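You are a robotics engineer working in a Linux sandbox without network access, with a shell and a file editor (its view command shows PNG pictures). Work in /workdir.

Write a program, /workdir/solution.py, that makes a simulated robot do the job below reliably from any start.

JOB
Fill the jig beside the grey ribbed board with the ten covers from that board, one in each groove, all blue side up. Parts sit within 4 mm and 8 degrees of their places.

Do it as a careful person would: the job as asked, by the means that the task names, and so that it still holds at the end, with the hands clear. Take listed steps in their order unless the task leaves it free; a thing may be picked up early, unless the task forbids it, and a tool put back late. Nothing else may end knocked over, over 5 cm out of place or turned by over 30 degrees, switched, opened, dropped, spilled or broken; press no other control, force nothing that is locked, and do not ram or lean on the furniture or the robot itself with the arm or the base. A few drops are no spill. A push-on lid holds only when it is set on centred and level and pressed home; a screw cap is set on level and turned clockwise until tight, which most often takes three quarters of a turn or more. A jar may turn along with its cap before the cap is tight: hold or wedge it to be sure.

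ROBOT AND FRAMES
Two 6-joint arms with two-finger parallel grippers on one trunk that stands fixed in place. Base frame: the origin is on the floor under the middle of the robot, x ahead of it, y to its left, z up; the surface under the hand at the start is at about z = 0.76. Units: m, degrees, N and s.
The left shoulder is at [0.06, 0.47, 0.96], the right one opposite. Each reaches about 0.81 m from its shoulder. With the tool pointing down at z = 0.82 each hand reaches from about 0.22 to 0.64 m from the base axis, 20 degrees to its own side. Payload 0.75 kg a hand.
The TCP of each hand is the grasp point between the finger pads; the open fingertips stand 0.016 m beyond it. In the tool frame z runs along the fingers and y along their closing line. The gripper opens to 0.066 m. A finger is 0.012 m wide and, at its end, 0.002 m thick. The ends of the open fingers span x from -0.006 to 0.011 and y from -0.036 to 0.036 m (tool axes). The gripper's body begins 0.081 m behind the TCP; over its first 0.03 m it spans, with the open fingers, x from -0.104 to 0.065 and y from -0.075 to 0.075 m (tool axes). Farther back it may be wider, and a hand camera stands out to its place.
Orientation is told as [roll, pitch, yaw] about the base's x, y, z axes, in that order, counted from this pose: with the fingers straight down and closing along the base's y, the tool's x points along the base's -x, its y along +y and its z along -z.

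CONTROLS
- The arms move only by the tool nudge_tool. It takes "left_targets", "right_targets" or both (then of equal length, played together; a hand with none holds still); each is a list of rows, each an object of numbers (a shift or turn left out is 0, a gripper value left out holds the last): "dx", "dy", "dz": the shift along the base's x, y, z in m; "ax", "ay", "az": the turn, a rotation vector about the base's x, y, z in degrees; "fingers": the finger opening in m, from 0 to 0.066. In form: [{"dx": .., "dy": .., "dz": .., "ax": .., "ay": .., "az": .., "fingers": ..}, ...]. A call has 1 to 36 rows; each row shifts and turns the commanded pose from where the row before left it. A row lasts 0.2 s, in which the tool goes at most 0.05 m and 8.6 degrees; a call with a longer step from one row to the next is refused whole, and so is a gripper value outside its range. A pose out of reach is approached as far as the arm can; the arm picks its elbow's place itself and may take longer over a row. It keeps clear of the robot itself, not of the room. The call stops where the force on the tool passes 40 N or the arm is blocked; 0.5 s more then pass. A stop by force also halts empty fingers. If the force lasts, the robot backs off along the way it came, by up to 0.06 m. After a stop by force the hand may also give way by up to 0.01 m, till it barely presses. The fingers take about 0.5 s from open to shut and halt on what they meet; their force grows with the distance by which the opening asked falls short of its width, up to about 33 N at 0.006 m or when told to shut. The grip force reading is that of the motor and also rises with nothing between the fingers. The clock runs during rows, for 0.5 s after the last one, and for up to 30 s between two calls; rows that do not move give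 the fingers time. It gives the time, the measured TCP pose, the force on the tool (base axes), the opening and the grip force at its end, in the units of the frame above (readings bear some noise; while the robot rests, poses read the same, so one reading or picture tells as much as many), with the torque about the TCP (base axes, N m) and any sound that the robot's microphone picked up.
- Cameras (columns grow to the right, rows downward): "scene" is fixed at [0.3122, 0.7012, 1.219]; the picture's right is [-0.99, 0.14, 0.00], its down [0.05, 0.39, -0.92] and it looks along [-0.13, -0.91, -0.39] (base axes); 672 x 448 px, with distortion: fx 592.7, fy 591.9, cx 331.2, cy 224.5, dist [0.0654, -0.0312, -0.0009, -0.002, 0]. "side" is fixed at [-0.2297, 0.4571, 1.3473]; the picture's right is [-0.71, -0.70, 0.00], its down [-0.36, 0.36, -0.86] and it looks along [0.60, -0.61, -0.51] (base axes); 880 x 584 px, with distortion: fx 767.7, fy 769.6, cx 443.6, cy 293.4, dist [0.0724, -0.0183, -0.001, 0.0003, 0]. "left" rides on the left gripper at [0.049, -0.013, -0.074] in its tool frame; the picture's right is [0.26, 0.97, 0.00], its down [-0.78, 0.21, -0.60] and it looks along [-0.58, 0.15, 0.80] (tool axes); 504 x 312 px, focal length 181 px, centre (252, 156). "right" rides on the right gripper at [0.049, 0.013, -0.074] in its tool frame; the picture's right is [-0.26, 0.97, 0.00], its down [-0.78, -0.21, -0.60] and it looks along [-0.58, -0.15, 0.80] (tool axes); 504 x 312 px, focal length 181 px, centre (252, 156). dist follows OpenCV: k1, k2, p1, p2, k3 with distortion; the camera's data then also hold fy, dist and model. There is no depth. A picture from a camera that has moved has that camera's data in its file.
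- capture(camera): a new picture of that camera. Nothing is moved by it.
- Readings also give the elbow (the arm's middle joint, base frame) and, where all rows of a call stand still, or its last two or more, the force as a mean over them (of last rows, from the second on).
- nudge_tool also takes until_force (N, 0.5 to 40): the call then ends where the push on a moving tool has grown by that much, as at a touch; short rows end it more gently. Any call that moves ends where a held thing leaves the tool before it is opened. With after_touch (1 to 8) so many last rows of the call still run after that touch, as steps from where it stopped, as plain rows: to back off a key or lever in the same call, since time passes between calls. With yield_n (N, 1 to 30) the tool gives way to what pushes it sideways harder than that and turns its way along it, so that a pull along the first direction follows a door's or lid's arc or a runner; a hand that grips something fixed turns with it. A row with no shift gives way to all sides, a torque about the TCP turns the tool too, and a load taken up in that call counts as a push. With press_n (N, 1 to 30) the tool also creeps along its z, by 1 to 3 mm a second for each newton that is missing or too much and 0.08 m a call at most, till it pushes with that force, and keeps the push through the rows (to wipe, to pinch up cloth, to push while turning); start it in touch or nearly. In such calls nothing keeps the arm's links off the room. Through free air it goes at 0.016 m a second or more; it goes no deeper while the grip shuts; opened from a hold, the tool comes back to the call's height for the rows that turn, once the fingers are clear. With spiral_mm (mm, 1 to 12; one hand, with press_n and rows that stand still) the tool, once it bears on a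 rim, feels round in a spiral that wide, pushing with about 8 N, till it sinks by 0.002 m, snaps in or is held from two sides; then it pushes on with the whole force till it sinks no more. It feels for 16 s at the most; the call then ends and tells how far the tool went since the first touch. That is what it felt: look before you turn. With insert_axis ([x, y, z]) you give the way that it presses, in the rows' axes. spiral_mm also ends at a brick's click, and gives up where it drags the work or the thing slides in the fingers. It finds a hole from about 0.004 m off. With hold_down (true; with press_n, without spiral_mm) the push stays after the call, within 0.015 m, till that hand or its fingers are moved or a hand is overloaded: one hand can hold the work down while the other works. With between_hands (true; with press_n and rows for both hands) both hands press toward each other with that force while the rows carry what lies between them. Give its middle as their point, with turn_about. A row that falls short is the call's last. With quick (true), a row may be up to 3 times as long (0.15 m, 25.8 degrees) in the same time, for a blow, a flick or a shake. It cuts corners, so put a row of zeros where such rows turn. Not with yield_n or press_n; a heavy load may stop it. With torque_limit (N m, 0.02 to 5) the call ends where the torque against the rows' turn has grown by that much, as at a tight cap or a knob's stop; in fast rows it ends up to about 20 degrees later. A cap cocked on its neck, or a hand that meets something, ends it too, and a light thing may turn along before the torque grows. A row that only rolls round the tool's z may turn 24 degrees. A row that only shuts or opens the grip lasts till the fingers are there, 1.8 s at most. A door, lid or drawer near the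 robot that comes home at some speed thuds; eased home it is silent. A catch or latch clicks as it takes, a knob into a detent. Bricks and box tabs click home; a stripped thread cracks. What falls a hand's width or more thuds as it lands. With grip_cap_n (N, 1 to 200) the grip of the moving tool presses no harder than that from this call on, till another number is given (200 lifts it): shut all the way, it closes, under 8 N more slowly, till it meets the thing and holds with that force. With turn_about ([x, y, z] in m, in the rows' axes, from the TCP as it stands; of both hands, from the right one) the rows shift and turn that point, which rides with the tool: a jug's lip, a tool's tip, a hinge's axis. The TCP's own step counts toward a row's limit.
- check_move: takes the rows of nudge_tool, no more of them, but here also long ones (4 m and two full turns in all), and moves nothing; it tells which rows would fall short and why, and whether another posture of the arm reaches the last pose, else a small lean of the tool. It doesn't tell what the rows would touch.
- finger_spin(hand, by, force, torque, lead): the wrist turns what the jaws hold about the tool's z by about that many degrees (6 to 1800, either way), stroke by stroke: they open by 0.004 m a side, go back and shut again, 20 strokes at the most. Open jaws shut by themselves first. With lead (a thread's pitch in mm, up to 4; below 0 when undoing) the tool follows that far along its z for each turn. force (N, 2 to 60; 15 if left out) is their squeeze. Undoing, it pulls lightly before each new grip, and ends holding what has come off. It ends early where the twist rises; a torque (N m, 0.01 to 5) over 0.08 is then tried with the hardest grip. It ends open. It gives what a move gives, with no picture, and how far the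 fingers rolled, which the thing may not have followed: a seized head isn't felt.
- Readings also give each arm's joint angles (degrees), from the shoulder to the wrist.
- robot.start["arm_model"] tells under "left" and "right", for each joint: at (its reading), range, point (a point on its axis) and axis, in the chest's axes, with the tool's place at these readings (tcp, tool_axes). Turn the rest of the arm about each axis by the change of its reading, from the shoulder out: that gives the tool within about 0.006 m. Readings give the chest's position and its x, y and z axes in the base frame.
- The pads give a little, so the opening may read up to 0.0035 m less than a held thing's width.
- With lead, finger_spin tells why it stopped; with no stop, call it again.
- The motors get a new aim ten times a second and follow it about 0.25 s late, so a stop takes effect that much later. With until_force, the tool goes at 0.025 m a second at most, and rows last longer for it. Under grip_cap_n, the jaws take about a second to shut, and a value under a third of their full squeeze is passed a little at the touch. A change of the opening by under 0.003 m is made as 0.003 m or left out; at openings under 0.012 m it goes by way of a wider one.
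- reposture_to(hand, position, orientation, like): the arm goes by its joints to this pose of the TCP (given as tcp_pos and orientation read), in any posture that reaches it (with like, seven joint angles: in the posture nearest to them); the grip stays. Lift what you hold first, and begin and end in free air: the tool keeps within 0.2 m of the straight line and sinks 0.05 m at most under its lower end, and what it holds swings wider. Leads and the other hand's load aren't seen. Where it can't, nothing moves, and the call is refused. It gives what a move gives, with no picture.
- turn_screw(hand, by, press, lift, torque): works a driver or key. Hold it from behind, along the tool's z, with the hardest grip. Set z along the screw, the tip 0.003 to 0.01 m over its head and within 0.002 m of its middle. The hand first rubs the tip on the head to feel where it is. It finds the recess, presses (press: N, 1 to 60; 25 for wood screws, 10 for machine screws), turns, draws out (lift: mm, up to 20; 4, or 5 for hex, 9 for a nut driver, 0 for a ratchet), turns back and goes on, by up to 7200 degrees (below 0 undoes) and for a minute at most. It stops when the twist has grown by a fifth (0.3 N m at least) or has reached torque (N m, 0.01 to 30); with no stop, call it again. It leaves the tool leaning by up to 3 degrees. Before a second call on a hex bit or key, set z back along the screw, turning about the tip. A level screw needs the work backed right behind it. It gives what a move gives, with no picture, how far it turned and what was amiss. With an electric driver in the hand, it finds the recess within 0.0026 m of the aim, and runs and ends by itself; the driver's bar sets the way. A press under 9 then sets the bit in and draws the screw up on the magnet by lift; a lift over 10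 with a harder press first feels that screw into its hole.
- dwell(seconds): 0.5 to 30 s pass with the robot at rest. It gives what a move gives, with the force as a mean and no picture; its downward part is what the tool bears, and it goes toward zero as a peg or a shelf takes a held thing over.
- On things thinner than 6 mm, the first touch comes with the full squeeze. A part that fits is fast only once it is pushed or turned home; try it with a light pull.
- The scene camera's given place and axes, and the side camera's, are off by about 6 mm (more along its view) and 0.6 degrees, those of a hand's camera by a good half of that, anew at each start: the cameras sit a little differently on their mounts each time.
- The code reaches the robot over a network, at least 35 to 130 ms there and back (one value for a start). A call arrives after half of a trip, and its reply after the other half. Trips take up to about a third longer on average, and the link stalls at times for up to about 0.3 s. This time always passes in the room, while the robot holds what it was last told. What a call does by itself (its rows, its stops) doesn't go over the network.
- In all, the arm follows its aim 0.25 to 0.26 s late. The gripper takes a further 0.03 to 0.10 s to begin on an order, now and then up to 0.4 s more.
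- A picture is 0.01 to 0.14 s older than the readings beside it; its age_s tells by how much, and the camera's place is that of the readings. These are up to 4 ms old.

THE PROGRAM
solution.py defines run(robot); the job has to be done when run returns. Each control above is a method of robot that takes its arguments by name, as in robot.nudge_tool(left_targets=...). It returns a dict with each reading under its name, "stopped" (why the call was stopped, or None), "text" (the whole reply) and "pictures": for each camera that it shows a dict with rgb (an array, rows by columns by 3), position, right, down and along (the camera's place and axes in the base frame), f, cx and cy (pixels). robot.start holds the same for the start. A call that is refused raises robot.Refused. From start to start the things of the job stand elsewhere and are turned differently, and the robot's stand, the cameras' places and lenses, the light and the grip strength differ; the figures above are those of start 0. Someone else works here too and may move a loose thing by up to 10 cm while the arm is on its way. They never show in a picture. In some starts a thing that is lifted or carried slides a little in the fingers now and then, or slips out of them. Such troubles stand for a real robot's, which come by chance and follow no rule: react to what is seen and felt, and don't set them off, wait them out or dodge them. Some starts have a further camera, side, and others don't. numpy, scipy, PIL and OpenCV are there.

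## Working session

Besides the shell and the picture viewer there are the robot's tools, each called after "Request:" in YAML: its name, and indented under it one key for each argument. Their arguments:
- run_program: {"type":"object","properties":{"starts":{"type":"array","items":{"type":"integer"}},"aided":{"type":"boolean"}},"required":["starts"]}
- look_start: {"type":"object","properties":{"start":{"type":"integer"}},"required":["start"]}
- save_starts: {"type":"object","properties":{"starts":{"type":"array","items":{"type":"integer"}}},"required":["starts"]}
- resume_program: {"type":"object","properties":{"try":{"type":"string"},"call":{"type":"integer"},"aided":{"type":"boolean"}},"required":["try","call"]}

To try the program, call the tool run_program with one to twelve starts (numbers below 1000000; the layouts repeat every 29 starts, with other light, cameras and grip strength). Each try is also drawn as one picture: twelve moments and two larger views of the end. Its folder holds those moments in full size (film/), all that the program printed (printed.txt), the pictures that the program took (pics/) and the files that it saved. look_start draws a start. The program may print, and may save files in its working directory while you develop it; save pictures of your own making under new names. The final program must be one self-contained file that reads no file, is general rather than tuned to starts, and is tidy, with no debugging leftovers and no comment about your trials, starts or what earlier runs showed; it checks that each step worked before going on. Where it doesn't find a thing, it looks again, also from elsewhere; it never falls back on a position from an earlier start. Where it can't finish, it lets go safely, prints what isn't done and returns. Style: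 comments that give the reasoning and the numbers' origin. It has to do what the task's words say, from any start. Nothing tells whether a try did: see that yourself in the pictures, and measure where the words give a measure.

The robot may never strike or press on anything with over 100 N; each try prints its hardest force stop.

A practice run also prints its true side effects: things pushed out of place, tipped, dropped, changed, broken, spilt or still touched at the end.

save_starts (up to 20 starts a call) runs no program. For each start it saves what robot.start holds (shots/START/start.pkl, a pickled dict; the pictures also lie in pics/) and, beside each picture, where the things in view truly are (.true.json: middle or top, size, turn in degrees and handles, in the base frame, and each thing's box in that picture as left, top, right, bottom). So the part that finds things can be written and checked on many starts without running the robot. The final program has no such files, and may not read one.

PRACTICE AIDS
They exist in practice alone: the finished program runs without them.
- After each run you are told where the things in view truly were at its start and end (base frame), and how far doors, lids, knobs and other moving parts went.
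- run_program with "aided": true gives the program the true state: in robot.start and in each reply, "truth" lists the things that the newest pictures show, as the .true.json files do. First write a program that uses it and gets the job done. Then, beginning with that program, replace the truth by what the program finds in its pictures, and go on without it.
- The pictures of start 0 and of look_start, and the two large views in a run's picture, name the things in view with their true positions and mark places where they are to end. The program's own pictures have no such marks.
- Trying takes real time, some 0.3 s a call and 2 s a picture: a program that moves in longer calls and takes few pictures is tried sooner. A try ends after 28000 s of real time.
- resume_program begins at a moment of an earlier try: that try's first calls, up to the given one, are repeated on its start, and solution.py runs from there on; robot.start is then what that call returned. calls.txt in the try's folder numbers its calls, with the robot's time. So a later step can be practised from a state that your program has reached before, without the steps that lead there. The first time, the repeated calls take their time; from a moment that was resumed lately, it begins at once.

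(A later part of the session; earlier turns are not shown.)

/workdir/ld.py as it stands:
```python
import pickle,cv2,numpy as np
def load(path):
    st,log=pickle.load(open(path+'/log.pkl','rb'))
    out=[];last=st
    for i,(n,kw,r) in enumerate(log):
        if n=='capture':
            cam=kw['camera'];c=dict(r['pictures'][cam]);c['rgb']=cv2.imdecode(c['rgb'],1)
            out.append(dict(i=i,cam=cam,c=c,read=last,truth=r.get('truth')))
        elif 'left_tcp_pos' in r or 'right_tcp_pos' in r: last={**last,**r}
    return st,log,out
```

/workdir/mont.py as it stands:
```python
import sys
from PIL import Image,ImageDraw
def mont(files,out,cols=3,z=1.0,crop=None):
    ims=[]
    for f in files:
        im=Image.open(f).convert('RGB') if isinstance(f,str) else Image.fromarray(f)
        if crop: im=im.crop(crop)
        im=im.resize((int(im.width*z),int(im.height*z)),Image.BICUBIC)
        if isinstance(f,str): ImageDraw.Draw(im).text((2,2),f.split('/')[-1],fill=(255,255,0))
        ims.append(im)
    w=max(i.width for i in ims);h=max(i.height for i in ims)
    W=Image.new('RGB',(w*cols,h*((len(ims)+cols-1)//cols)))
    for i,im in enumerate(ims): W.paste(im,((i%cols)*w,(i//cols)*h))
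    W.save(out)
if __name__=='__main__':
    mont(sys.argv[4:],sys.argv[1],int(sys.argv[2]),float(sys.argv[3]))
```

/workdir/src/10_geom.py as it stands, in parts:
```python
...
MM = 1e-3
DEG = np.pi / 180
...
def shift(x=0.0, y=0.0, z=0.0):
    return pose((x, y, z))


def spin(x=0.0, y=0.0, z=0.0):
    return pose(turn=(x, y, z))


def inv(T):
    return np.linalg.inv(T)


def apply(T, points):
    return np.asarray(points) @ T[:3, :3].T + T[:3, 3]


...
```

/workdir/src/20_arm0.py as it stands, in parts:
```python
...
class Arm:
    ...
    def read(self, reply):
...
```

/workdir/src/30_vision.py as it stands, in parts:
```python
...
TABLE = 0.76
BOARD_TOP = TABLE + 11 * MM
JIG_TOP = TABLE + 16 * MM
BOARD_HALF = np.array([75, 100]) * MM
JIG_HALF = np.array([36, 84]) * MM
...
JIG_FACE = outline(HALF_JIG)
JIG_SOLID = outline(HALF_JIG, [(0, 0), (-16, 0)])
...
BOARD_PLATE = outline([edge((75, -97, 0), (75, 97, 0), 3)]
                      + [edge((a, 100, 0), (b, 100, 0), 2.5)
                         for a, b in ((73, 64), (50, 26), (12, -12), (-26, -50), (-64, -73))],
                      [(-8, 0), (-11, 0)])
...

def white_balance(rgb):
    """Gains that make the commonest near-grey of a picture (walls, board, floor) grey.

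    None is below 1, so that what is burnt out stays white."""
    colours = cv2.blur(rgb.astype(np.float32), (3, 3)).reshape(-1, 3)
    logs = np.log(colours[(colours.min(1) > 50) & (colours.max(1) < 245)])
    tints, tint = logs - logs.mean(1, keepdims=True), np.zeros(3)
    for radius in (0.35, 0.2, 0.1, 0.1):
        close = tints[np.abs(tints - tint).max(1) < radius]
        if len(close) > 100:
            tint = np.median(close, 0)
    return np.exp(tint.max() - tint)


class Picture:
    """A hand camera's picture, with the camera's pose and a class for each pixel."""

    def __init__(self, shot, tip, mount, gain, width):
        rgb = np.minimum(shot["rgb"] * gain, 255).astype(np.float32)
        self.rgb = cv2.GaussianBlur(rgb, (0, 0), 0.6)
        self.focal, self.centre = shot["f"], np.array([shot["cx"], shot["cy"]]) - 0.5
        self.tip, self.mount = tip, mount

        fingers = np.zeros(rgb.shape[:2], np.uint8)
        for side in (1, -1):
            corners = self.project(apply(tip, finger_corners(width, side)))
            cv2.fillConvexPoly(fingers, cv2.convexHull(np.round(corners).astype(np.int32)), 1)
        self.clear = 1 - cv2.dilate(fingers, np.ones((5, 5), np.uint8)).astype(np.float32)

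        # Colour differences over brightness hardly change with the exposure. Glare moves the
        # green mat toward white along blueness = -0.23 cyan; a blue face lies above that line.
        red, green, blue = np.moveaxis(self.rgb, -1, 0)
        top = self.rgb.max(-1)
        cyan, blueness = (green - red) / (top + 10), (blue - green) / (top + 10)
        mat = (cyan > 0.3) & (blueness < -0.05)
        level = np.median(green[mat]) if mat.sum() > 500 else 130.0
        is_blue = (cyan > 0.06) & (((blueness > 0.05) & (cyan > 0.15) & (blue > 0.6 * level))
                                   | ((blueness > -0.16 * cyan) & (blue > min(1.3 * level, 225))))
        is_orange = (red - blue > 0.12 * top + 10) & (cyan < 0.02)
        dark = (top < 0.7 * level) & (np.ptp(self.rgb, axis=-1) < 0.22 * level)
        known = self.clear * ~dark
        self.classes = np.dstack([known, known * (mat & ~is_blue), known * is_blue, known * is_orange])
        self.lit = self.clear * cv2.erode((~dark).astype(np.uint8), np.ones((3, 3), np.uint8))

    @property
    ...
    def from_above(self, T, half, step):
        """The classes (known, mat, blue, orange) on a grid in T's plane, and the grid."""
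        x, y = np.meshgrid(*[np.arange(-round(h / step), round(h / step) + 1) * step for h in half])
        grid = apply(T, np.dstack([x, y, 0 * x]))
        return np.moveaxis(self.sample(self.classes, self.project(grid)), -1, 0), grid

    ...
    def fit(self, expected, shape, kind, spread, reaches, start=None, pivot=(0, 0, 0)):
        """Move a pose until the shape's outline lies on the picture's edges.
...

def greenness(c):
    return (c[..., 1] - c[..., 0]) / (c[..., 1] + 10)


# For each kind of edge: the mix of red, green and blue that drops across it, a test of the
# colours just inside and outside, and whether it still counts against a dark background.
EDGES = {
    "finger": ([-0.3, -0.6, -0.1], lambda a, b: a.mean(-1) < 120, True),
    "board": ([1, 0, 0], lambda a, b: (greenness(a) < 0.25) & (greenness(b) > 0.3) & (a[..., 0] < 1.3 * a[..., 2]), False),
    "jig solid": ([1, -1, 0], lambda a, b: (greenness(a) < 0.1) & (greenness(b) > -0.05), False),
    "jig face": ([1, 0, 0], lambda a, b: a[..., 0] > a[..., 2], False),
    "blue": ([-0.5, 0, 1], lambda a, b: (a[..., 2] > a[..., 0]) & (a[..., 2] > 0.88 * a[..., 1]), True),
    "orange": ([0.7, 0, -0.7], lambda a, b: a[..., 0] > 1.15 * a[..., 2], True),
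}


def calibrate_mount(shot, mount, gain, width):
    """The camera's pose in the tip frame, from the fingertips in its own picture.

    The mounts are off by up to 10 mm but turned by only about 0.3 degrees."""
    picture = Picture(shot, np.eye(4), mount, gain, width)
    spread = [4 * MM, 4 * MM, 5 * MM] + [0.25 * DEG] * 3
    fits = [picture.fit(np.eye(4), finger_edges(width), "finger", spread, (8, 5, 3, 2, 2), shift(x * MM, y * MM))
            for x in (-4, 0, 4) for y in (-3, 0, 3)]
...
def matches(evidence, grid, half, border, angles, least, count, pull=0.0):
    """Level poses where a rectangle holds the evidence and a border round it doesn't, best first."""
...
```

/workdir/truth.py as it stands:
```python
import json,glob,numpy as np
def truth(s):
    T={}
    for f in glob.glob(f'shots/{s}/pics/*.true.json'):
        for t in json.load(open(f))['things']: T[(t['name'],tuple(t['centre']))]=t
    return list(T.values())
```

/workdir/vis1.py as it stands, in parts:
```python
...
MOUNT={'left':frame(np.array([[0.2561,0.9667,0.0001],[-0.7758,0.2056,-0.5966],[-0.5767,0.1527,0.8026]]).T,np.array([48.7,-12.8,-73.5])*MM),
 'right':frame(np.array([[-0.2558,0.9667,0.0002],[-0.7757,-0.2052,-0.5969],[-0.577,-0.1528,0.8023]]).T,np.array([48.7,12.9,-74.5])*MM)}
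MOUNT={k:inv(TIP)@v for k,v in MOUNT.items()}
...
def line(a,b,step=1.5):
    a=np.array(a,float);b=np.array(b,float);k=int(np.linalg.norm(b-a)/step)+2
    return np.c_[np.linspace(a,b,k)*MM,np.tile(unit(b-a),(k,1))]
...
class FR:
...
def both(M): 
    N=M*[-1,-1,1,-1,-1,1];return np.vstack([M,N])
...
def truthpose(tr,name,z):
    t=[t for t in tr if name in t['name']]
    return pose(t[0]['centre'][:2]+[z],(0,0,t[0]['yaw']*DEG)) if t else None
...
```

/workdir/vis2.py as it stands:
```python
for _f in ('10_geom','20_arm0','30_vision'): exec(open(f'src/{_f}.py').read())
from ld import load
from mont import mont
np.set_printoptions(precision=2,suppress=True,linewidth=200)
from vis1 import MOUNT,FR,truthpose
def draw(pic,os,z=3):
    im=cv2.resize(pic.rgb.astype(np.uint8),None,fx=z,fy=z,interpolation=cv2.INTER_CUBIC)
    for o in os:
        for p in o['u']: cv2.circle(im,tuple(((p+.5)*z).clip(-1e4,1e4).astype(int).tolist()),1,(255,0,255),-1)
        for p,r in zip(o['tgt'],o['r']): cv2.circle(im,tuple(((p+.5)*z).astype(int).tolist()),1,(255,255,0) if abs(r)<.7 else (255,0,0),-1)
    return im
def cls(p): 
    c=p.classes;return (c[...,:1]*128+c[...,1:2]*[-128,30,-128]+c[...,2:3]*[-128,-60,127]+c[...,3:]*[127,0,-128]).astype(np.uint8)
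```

View /workdir/v/m.png

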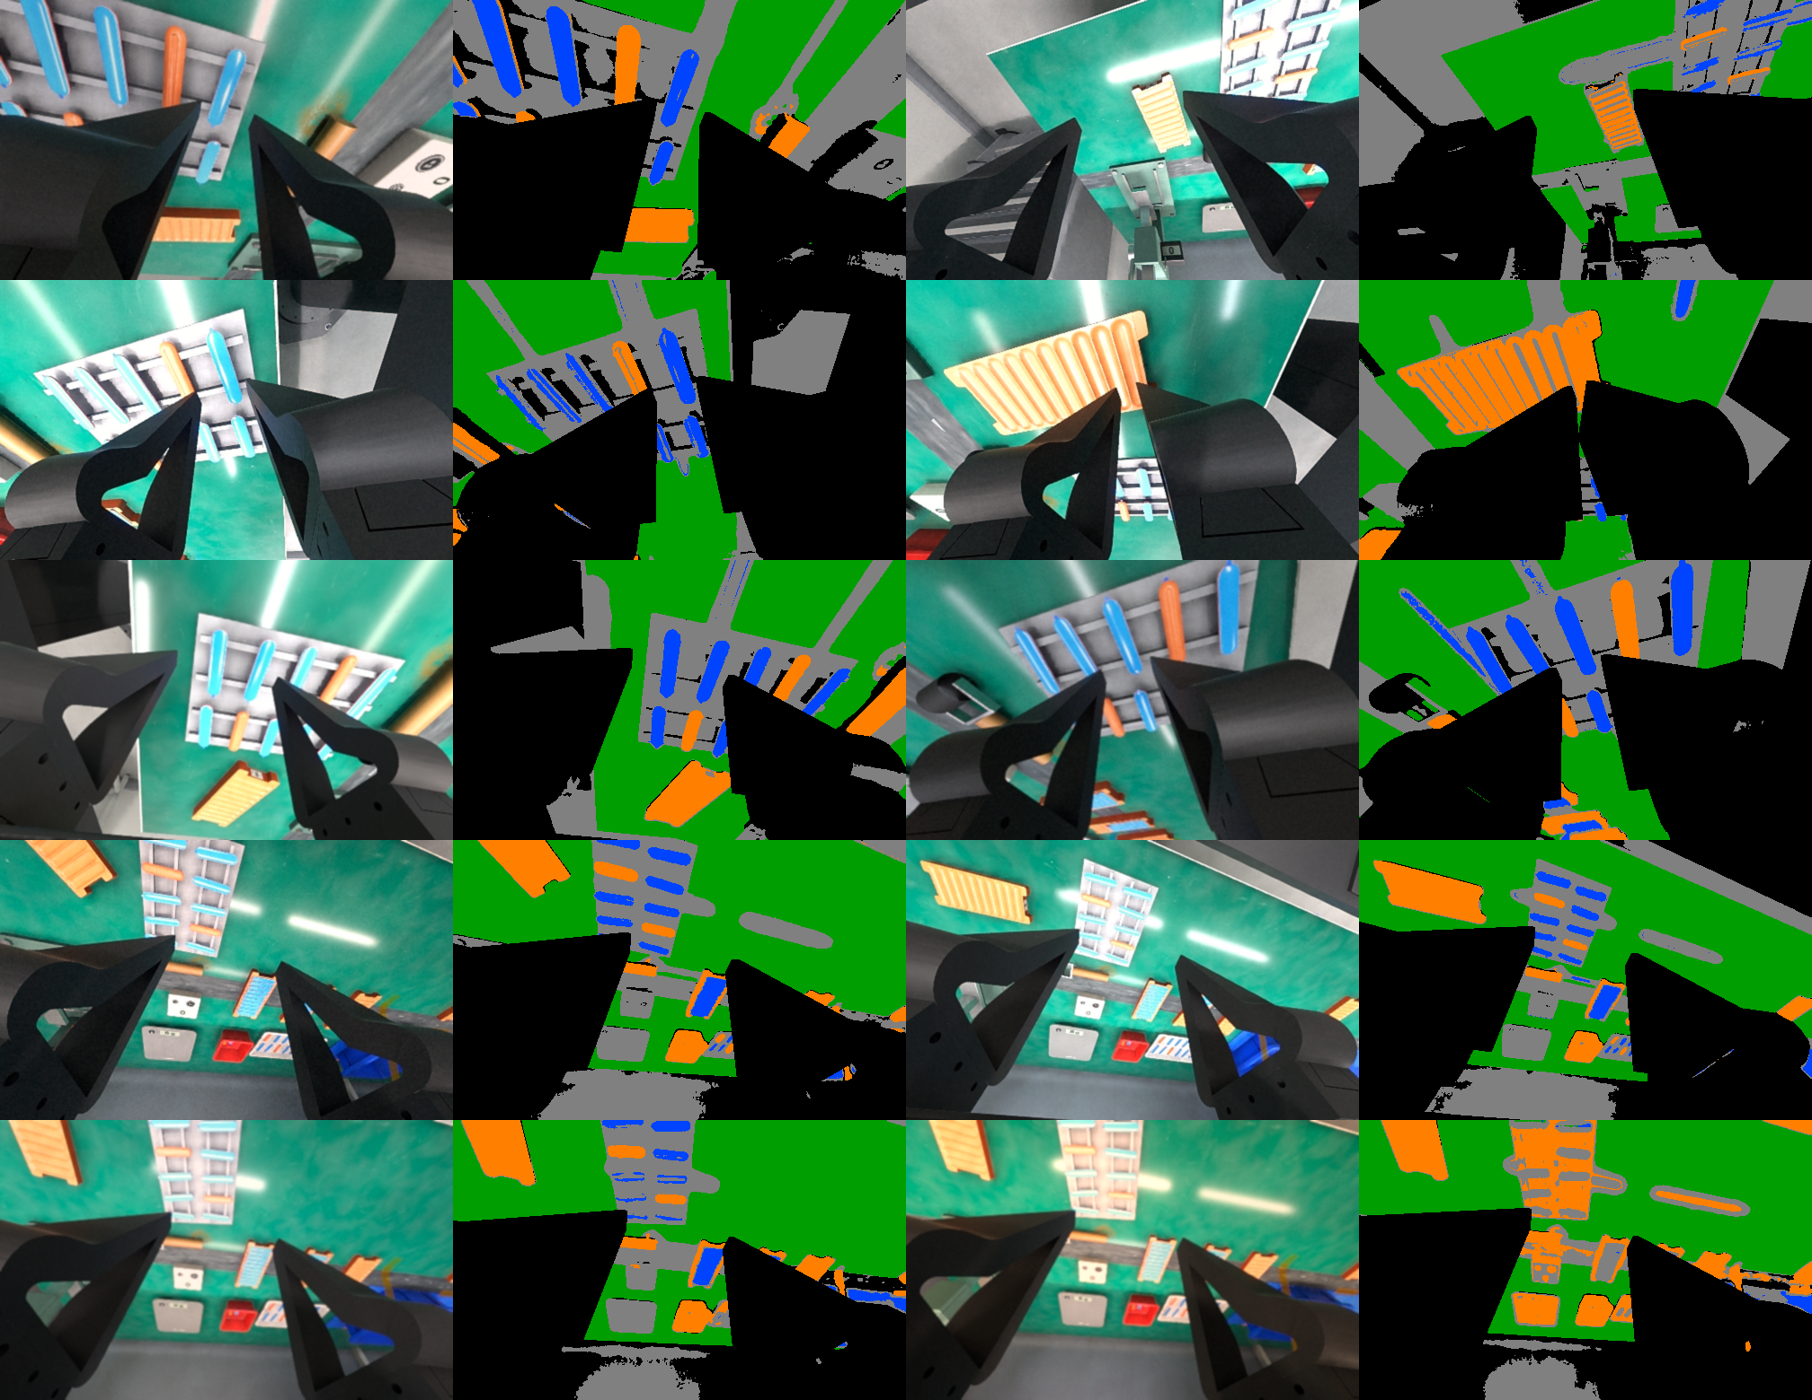

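```bash
cd /workdir && python3 - <<'E'
s=open('src/30_vision.py').read()
a=s.index('def white_balance');b=s.index('class Picture')
s=s[:a]+'''def greenness(c):
    return (c[..., 1] - c[..., 0]) / (c[..., 1] + 10)


def white_balance(rgb):
    """Gains that make the commonest light near-grey on the mat (board, glare, scale) grey.

    None is below 1, so that what is burnt out stays white."""
    rgb = cv2.blur(rgb.astype(np.float32), (3, 3))
    mat = (greenness(rgb) > 0.45) & (rgb[..., 1] > 0.8 * rgb[..., 2]) & (rgb[..., 1] > 70)
    if mat.sum() < 500:
        return np.ones(3)
    bench = cv2.fillConvexPoly(np.zeros(mat.shape, np.uint8), cv2.convexHull(cv2.findNonZero(mat.astype(np.uint8))), 1)
    logs = np.log(rgb[(bench > 0) & (rgb.min(-1) > 0.7 * np.median(rgb[mat][:, 1])) & (rgb.max(-1) < 245)])
    tints, tint = logs - logs.mean(1, keepdims=True), np.zeros(3)
    for radius in (0.35, 0.2, 0.1, 0.1):
        close = tints[np.abs(tints - tint).max(1) < radius]
        if len(close) > 100:
            tint = np.median(close, 0)
    return np.exp(tint.max() - tint)


'''+s[b:]
s=s.replace('''def greenness(c):
    return (c[..., 1] - c[..., 0]) / (c[..., 1] + 10)


# For each''','# For each')
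s=s.replace('''        # Colour differences over brightness hardly change with the exposure. Glare moves the
        # green mat toward white along blueness = -0.23 cyan; a blue face lies above that line.
''','''        # Colour differences over brightness hardly change with the exposure. A blue face in
        # glare is as pale as the mat in glare, so both pass here and the outline decides later.
''')
s=s.replace('''((blueness > -0.16 * cyan) & (blue > min(1.3 * level, 225))))''','''((blueness > -0.075) & (blue > min(1.3 * level, 225))))''').replace('is_blue = (cyan > 0.06)','is_blue = (cyan > 0.055)')
s+='''

def like_pose(T, reference):
    """T or T turned by half a turn, whichever points more like the reference; all parts allow both."""
    return T if T[:3, 0] @ reference[:3, 0] >= 0 else T @ spin(z=np.pi)


def find_boards(picture, around, half, spread):
    """Fits of the board within a rectangle round a pose, as (pose, fitting, in view)."""
    plane = shift(*around[:2, 3], TABLE + 4 * MM)
    (known, mat, _, _), grid = picture.from_above(plane, half + 0.13, 3 * MM)
    found = []
    for T in matches(known - 2 * mat, grid, BOARD_HALF, 15 * MM, np.arange(0, 180, 3) * DEG, 0.35, 3, pull=0.3):
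        T = shift(z=BOARD_TOP - plane[2, 3]) @ like_pose(T, around)
        found.append(picture.fit(T, BOARD_PLATE, "board", spread, (9, 5, 3, 2, 2), pivot=apply(inv(T), picture.tip[:3, 3])))
    return found


def find_jigs(picture, around, half, spread):
    """Fits of jigs within a rectangle round a pose, as (pose, fitting, in view)."""
    plane = shift(*around[:2, 3], JIG_TOP - 4 * MM)
    (known, mat, blue, orange), grid = picture.from_above(plane, half + 0.11, 2.5 * MM)
    evidence = orange + 0.5 * blue - mat - 0.3 * (known - mat - blue - orange)
    found = []
    for T in matches(evidence, grid, JIG_HALF, 12 * MM, np.arange(0, 180, 3) * DEG, 0.45, 4, pull=0.3):
        T = shift(z=JIG_TOP - plane[2, 3]) @ like_pose(T, around)
        pivot = apply(inv(T), picture.tip[:3, 3])
        rough = picture.fit(T, JIG_SOLID, "jig solid", spread, (12, 7, 4, 2), pivot=pivot)[0]
        found.append(picture.fit(T, JIG_FACE, "jig face", spread, (3, 2, 2), rough, pivot))
    return found
'''
open('src/30_vision.py','w').write(s)
E
cat > b4.py <<'E'
from vis2 import *
from truth import truth
import pickle,time
WIDE=[20*MM,20*MM,6*MM,3*DEG,3*DEG,6*DEG]
bad=[];t0=time.time()
for s in range(60):
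    st=pickle.load(open(f'shots/{s}/start.pkl','rb'));tr=truth(s)
    B=truthpose(tr,'ribbed',.771);J=truthpose(tr,'number eight',.776);line=f'{s}'
    for side in ('left','right'):
        arm=Arm(FR(st),side);shot=st['pictures'][side];g=white_balance(shot['rgb']);M,q=calibrate_mount(shot,MOUNT[side],g,.066)
        pic=Picture(shot,arm.tip,M,g,.066);line+=f' | {side[0]} q{q:.2f}'
        for nm,f,T0 in (('B',find_boards,B),('J',find_jigs,J)):
            F=f(pic,shift(.38,0),np.array([.1,.2]),WIDE);line+=' '+nm
            for T,n,v in F:
                d=np.linalg.norm(T[:2,3]-T0[:2,3])
                if d<.045: line+=f' *{n}/{v}'
                elif n>.5*v and n>50: line+=f' ({T[0,3]:.2f},{T[1,3]:.2f}){n}/{v}'
    print(line)
print(time.time()-t0)
E
python3 b4.py
```

```text
0 | l q0.97 B *194/218 J *79/93 (0.28,0.10)98/192 | r q0.94 B *79/110 J *170/173
1 | l q0.99 B *155/172 J *126/94 | r q1.00 B *78/115 J *143/142
2 | l q0.91 B *129/146 J *134/85 | r q0.95 B (0.40,0.04)75/145 J *188/188
3 | l q0.92 B *142/163 J *12/59 | r q1.00 B *86/147 J *160/158
4 | l q0.97 B *178/192 J *88/62 | r q0.97 B *76/108 J *173/173
5 | l q1.00 B *86/167 J | r q1.00 B (0.42,0.14)89/87 J *127/131
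6 | l q0.97 B *126/146 J *59/64 (0.54,0.27)94/101 | r q0.95 B *76/115 J *136/133
7 | l q1.00 B (0.38,0.03)58/114 J (0.42,0.05)105/186 | r q1.00 B *83/151 (0.59,-0.14)75/137 J *146/151
8 | l q0.99 B *56/113 J (0.56,0.23)101/103 | r q0.91 B (0.37,0.09)83/80 J *80/121
9 | l q1.00 B *165/190 J *128/123 | r q1.00 B *81/89 J *133/132
10 | l q0.97 B *142/167 J *137/91 | r q1.00 B *107/130 J *130/131 (0.34,0.03)71/140
11 | l q0.96 B *102/163 (0.23,0.23)66/102 J *93/59 | r q1.00 B *70/150 (0.23,-0.23)66/94 J *163/162
12 | l q1.00 B *75/150 J *53/53 | r q1.00 B *34/99 (0.35,-0.32)59/111 J *163/163
13 | l q1.00 B *128/149 J *11/112 (0.52,0.29)107/123 | r q1.00 B *65/127 J *133/131
14 | l q1.00 B *73/132 J | r q1.00 B *91/129 J *135/134
15 | l q0.97 B *122/147 J *76/29 | r q1.00 B *115/151 J *109/92
16 | l q1.00 B *162/180 (0.60,0.21)102/202 J *103/164 (0.34,0.12)104/192 | r q1.00 B *9/91 J *131/131
17 | l q0.99 B *156/184 J *97/93 | r q0.99 B *69/131 J *34/109
18 | l q0.96 B *165/190 (0.50,-0.04)51/89 J *91/81 | r q1.00 B J *95/82
19 | l q1.00 B *159/182 J *145/119 | r q1.00 B *86/113 J *130/114
20 | l q0.99 B *67/152 J *4/97 | r q0.97 B *68/90 J *94/94 (0.40,-0.02)78/132
21 | l q0.96 B *79/128 J | r q1.00 B *55/55 J *108/115
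22 | l q1.00 B *125/174 (0.19,0.23)63/59 J *75/55 (0.35,0.09)101/192 | r q0.99 B *84/110 J *116/116
23 | l q0.97 B *160/189 J *148/114 | r q1.00 B *81/125 J *189/189
24 | l q0.94 B *130/155 J *95/118 | r q0.99 B *114/137 J *169/164
25 | l q1.00 B *175/195 (0.46,-0.08)55/104 J *122/115 | r q0.97 B *97/120 J *160/156
26 | l q1.00 B *155/170 (0.32,-0.10)60/106 J *134/106 | r q1.00 B J *107/123
27 | l q1.00 B *135/162 (0.59,0.11)86/147 J *68/89 | r q1.00 B *75/71 J *113/126
28 | l q1.00 B *164/190 J *123/108 (0.33,0.13)98/192 | r q1.00 B *26/105 J *144/139
29 | l q0.95 B *126/143 J *136/134 | r q1.00 B *52/139 J *160/167
30 | l q0.99 B *158/170 (0.39,-0.26)51/83 J *80/145 | r q1.00 B *118/152 J *165/172 (0.39,-0.07)94/161
31 | l q0.99 B *114/132 J *147/146 | r q1.00 B *97/132 J *159/159
32 | l q0.97 B *139/159 J *91/89 | r q1.00 B *71/218 (0.59,-0.15)78/133 J *174/178
33 | l q0.99 B *89/152 J *112/109 (0.53,0.31)99/113 | r q0.97 B J *83/67
34 | l q0.91 B *154/175 J *103/102 | r q0.96 B J *167/165 (0.31,0.14)99/192
35 | l q0.96 B *121/146 J (0.53,0.26)100/115 *53/60 | r q0.99 B *85/104 J *45/91
36 | l q0.96 B *127/150 J *104/142 | r q1.00 B *90/131 J *143/141
37 | l q1.00 B *57/109 J | r q0.97 B (0.36,0.07)62/92 J *86/92 (0.40,0.08)60/118
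38 | l q0.97 B *127/151 J *84/77 (0.56,0.20)96/99 | r q0.96 B *92/99 J *167/164 (0.39,0.05)91/164
39 | l q0.95 B *126/148 J *124/118 | r q1.00 B *68/68 J *83/86
40 | l q1.00 B *143/174 J *164/132 | r q1.00 B *57/127 (0.23,-0.23)66/70 J *134/132
41 | l q1.00 B *122/147 J *108/107 | r q1.00 B *69/75 J *136/133
42 | l q1.00 B *125/152 J *12/119 (0.52,0.29)122/140 | r q1.00 B *17/132 J *123/134
43 | l q0.96 B *172/199 J *121/98 (0.27,0.09)101/192 | r q1.00 B *62/62 J *76/75
44 | l q0.96 B *74/132 J *91/65 | r q1.00 B *89/96 J *130/89
45 | l q0.99 B *121/139 J *36/33 | r q1.00 B *80/108 J *123/130
46 | l q0.96 B *157/187 J *112/101 | r q0.99 B *134/172 J *143/143 (0.29,0.05)102/192
47 | l q0.97 B *189/218 (0.18,0.23)66/84 J | r q1.00 B *71/141 (0.19,-0.23)53/73 J *104/95
48 | l q1.00 B *153/178 (0.21,0.23)66/64 J *129/101 | r q0.99 B *82/100 J *164/164
49 | l q0.96 B *158/174 J *88/147 (0.55,0.21)103/115 | r q1.00 B *84/138 J *138/157
50 | l q0.97 B *172/198 J *124/117 (0.55,0.27)135/152 | r q1.00 B *77/119 J *178/173
51 | l q0.97 B *164/189 J *132/88 | r q1.00 B *53/143 (0.18,-0.23)59/83 J *140/135 (0.37,0.08)108/178
52 | l q1.00 B *118/128 J *35/40 | r q1.00 B *68/93 (0.58,-0.15)59/101 J *174/174 (0.40,0.09)108/152
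53 | l q0.96 B *143/164 J *136/108 | r q0.99 B *100/116 J *171/169
54 | l q1.00 B *168/195 J *128/102 | r q0.99 B *98/124 J *173/173
55 | l q1.00 B *147/158 J *115/87 | r q1.00 B (0.39,0.14)117/206 J *156/157
56 | l q0.99 B *78/155 J *126/125 | r q1.00 B *38/105 J *178/175
57 | l q1.00 B *169/194 (0.47,-0.09)58/98 J *108/87 | r q1.00 B *10/124 J *155/154
58 | l q1.00 B *53/128 J *85/85 | r q1.00 B *74/136 J *136/145
59 | l q0.95 B *131/144 J *68/44 | r q1.00 B *126/155 J *182/181
64.13296055793762
```

```bash
cd /workdir && python3 - <<'E'
s=open('src/30_vision.py').read()
s=s.replace('''        dark = (top < 0.7 * level) & (np.ptp(self.rgb, axis=-1) < 0.22 * level)
        known = self.clear * ~dark
''','''        # Broad dark patches are the robot's own parts; narrow ones are only shadows.
        dark = (top < 0.7 * level) & (np.ptp(self.rgb, axis=-1) < 0.22 * level)
        dark = cv2.morphologyEx(dark.astype(np.uint8), cv2.MORPH_OPEN, np.ones((7, 7), np.uint8))
        known = self.clear * (1 - cv2.dilate(dark, np.ones((3, 3), np.uint8)))
''').replace('''        self.lit = self.clear * cv2.erode((~dark).astype(np.uint8), np.ones((3, 3), np.uint8))
''','''        self.lit = known
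''')
open('src/30_vision.py','w').write(s)
E
cat > b5.py <<'E'
from vis2 import *
from truth import truth
import pickle,time
WIDE=[20*MM,20*MM,6*MM,3*DEG,3*DEG,6*DEG]
ims=[]
for s,side in ((5,'left'),(7,'left'),(8,'left'),(12,'left'),(14,'left'),(20,'left'),(37,'left'),(58,'left'),(32,'right'),(17,'right'),(55,'right'),(51,'right')):
    st=pickle.load(open(f'shots/{s}/start.pkl','rb'));tr=truth(s)
    B=truthpose(tr,'ribbed',.771);J=truthpose(tr,'number eight',.776);line=f'{s}'
    arm=Arm(FR(st),side);shot=st['pictures'][side];g=white_balance(shot['rgb']);M,q=calibrate_mount(shot,MOUNT[side],g,.066)
    pic=Picture(shot,arm.tip,M,g,.066);D=[];f0=pic.fit
    def spy(*a,**k):
        o=f0(*a,**k);D.append(dict(pic.debug,k=a[2]));return o
    pic.fit=spy
    F=find_boards(pic,shift(.38,0),np.array([.1,.2]),WIDE);G=find_jigs(pic,shift(.38,0),np.array([.1,.2]),WIDE)
    print(s,[(n,v) for T,n,v in F],[(n,v) for T,n,v in G])
    ims.append(draw(pic,[D[0]]+[d for d in D if d['k']=='jig face'][:1],2)[:340,150:900])
mont(ims,'v/m.png',3,.85)
E
python3 b5.py
```

```text
5 [(86, 167), (35, 162), (7, 157)] [(65, 192), (22, 55)]
7 [(53, 128), (17, 171), (11, 106)] [(105, 188)]
8 [(57, 114), (29, 164), (18, 130)] [(46, 162), (134, 150), (12, 75)]
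12 [(75, 150), (31, 47)] [(53, 53), (77, 192)]
14 [(73, 132), (15, 173), (17, 136)] [(89, 192), (22, 122)]
20 [(67, 152), (20, 195), (5, 94)] [(7, 108), (31, 171), (44, 69), (17, 192)]
37 [(57, 111), (12, 169), (14, 149)] [(62, 157), (18, 99)]
58 [(53, 128), (20, 139), (22, 171)] [(46, 192), (85, 85)]
32 [(71, 218), (18, 210), (78, 149)] [(188, 192), (46, 192)]
17 [(69, 131), (71, 210), (38, 109)] [(51, 114), (78, 192), (33, 60)]
55 [(117, 206), (14, 218), (44, 172)] [(189, 192), (75, 192), (54, 177)]
51 [(29, 218), (53, 143), (59, 86)] [(192, 192), (108, 178)]
```

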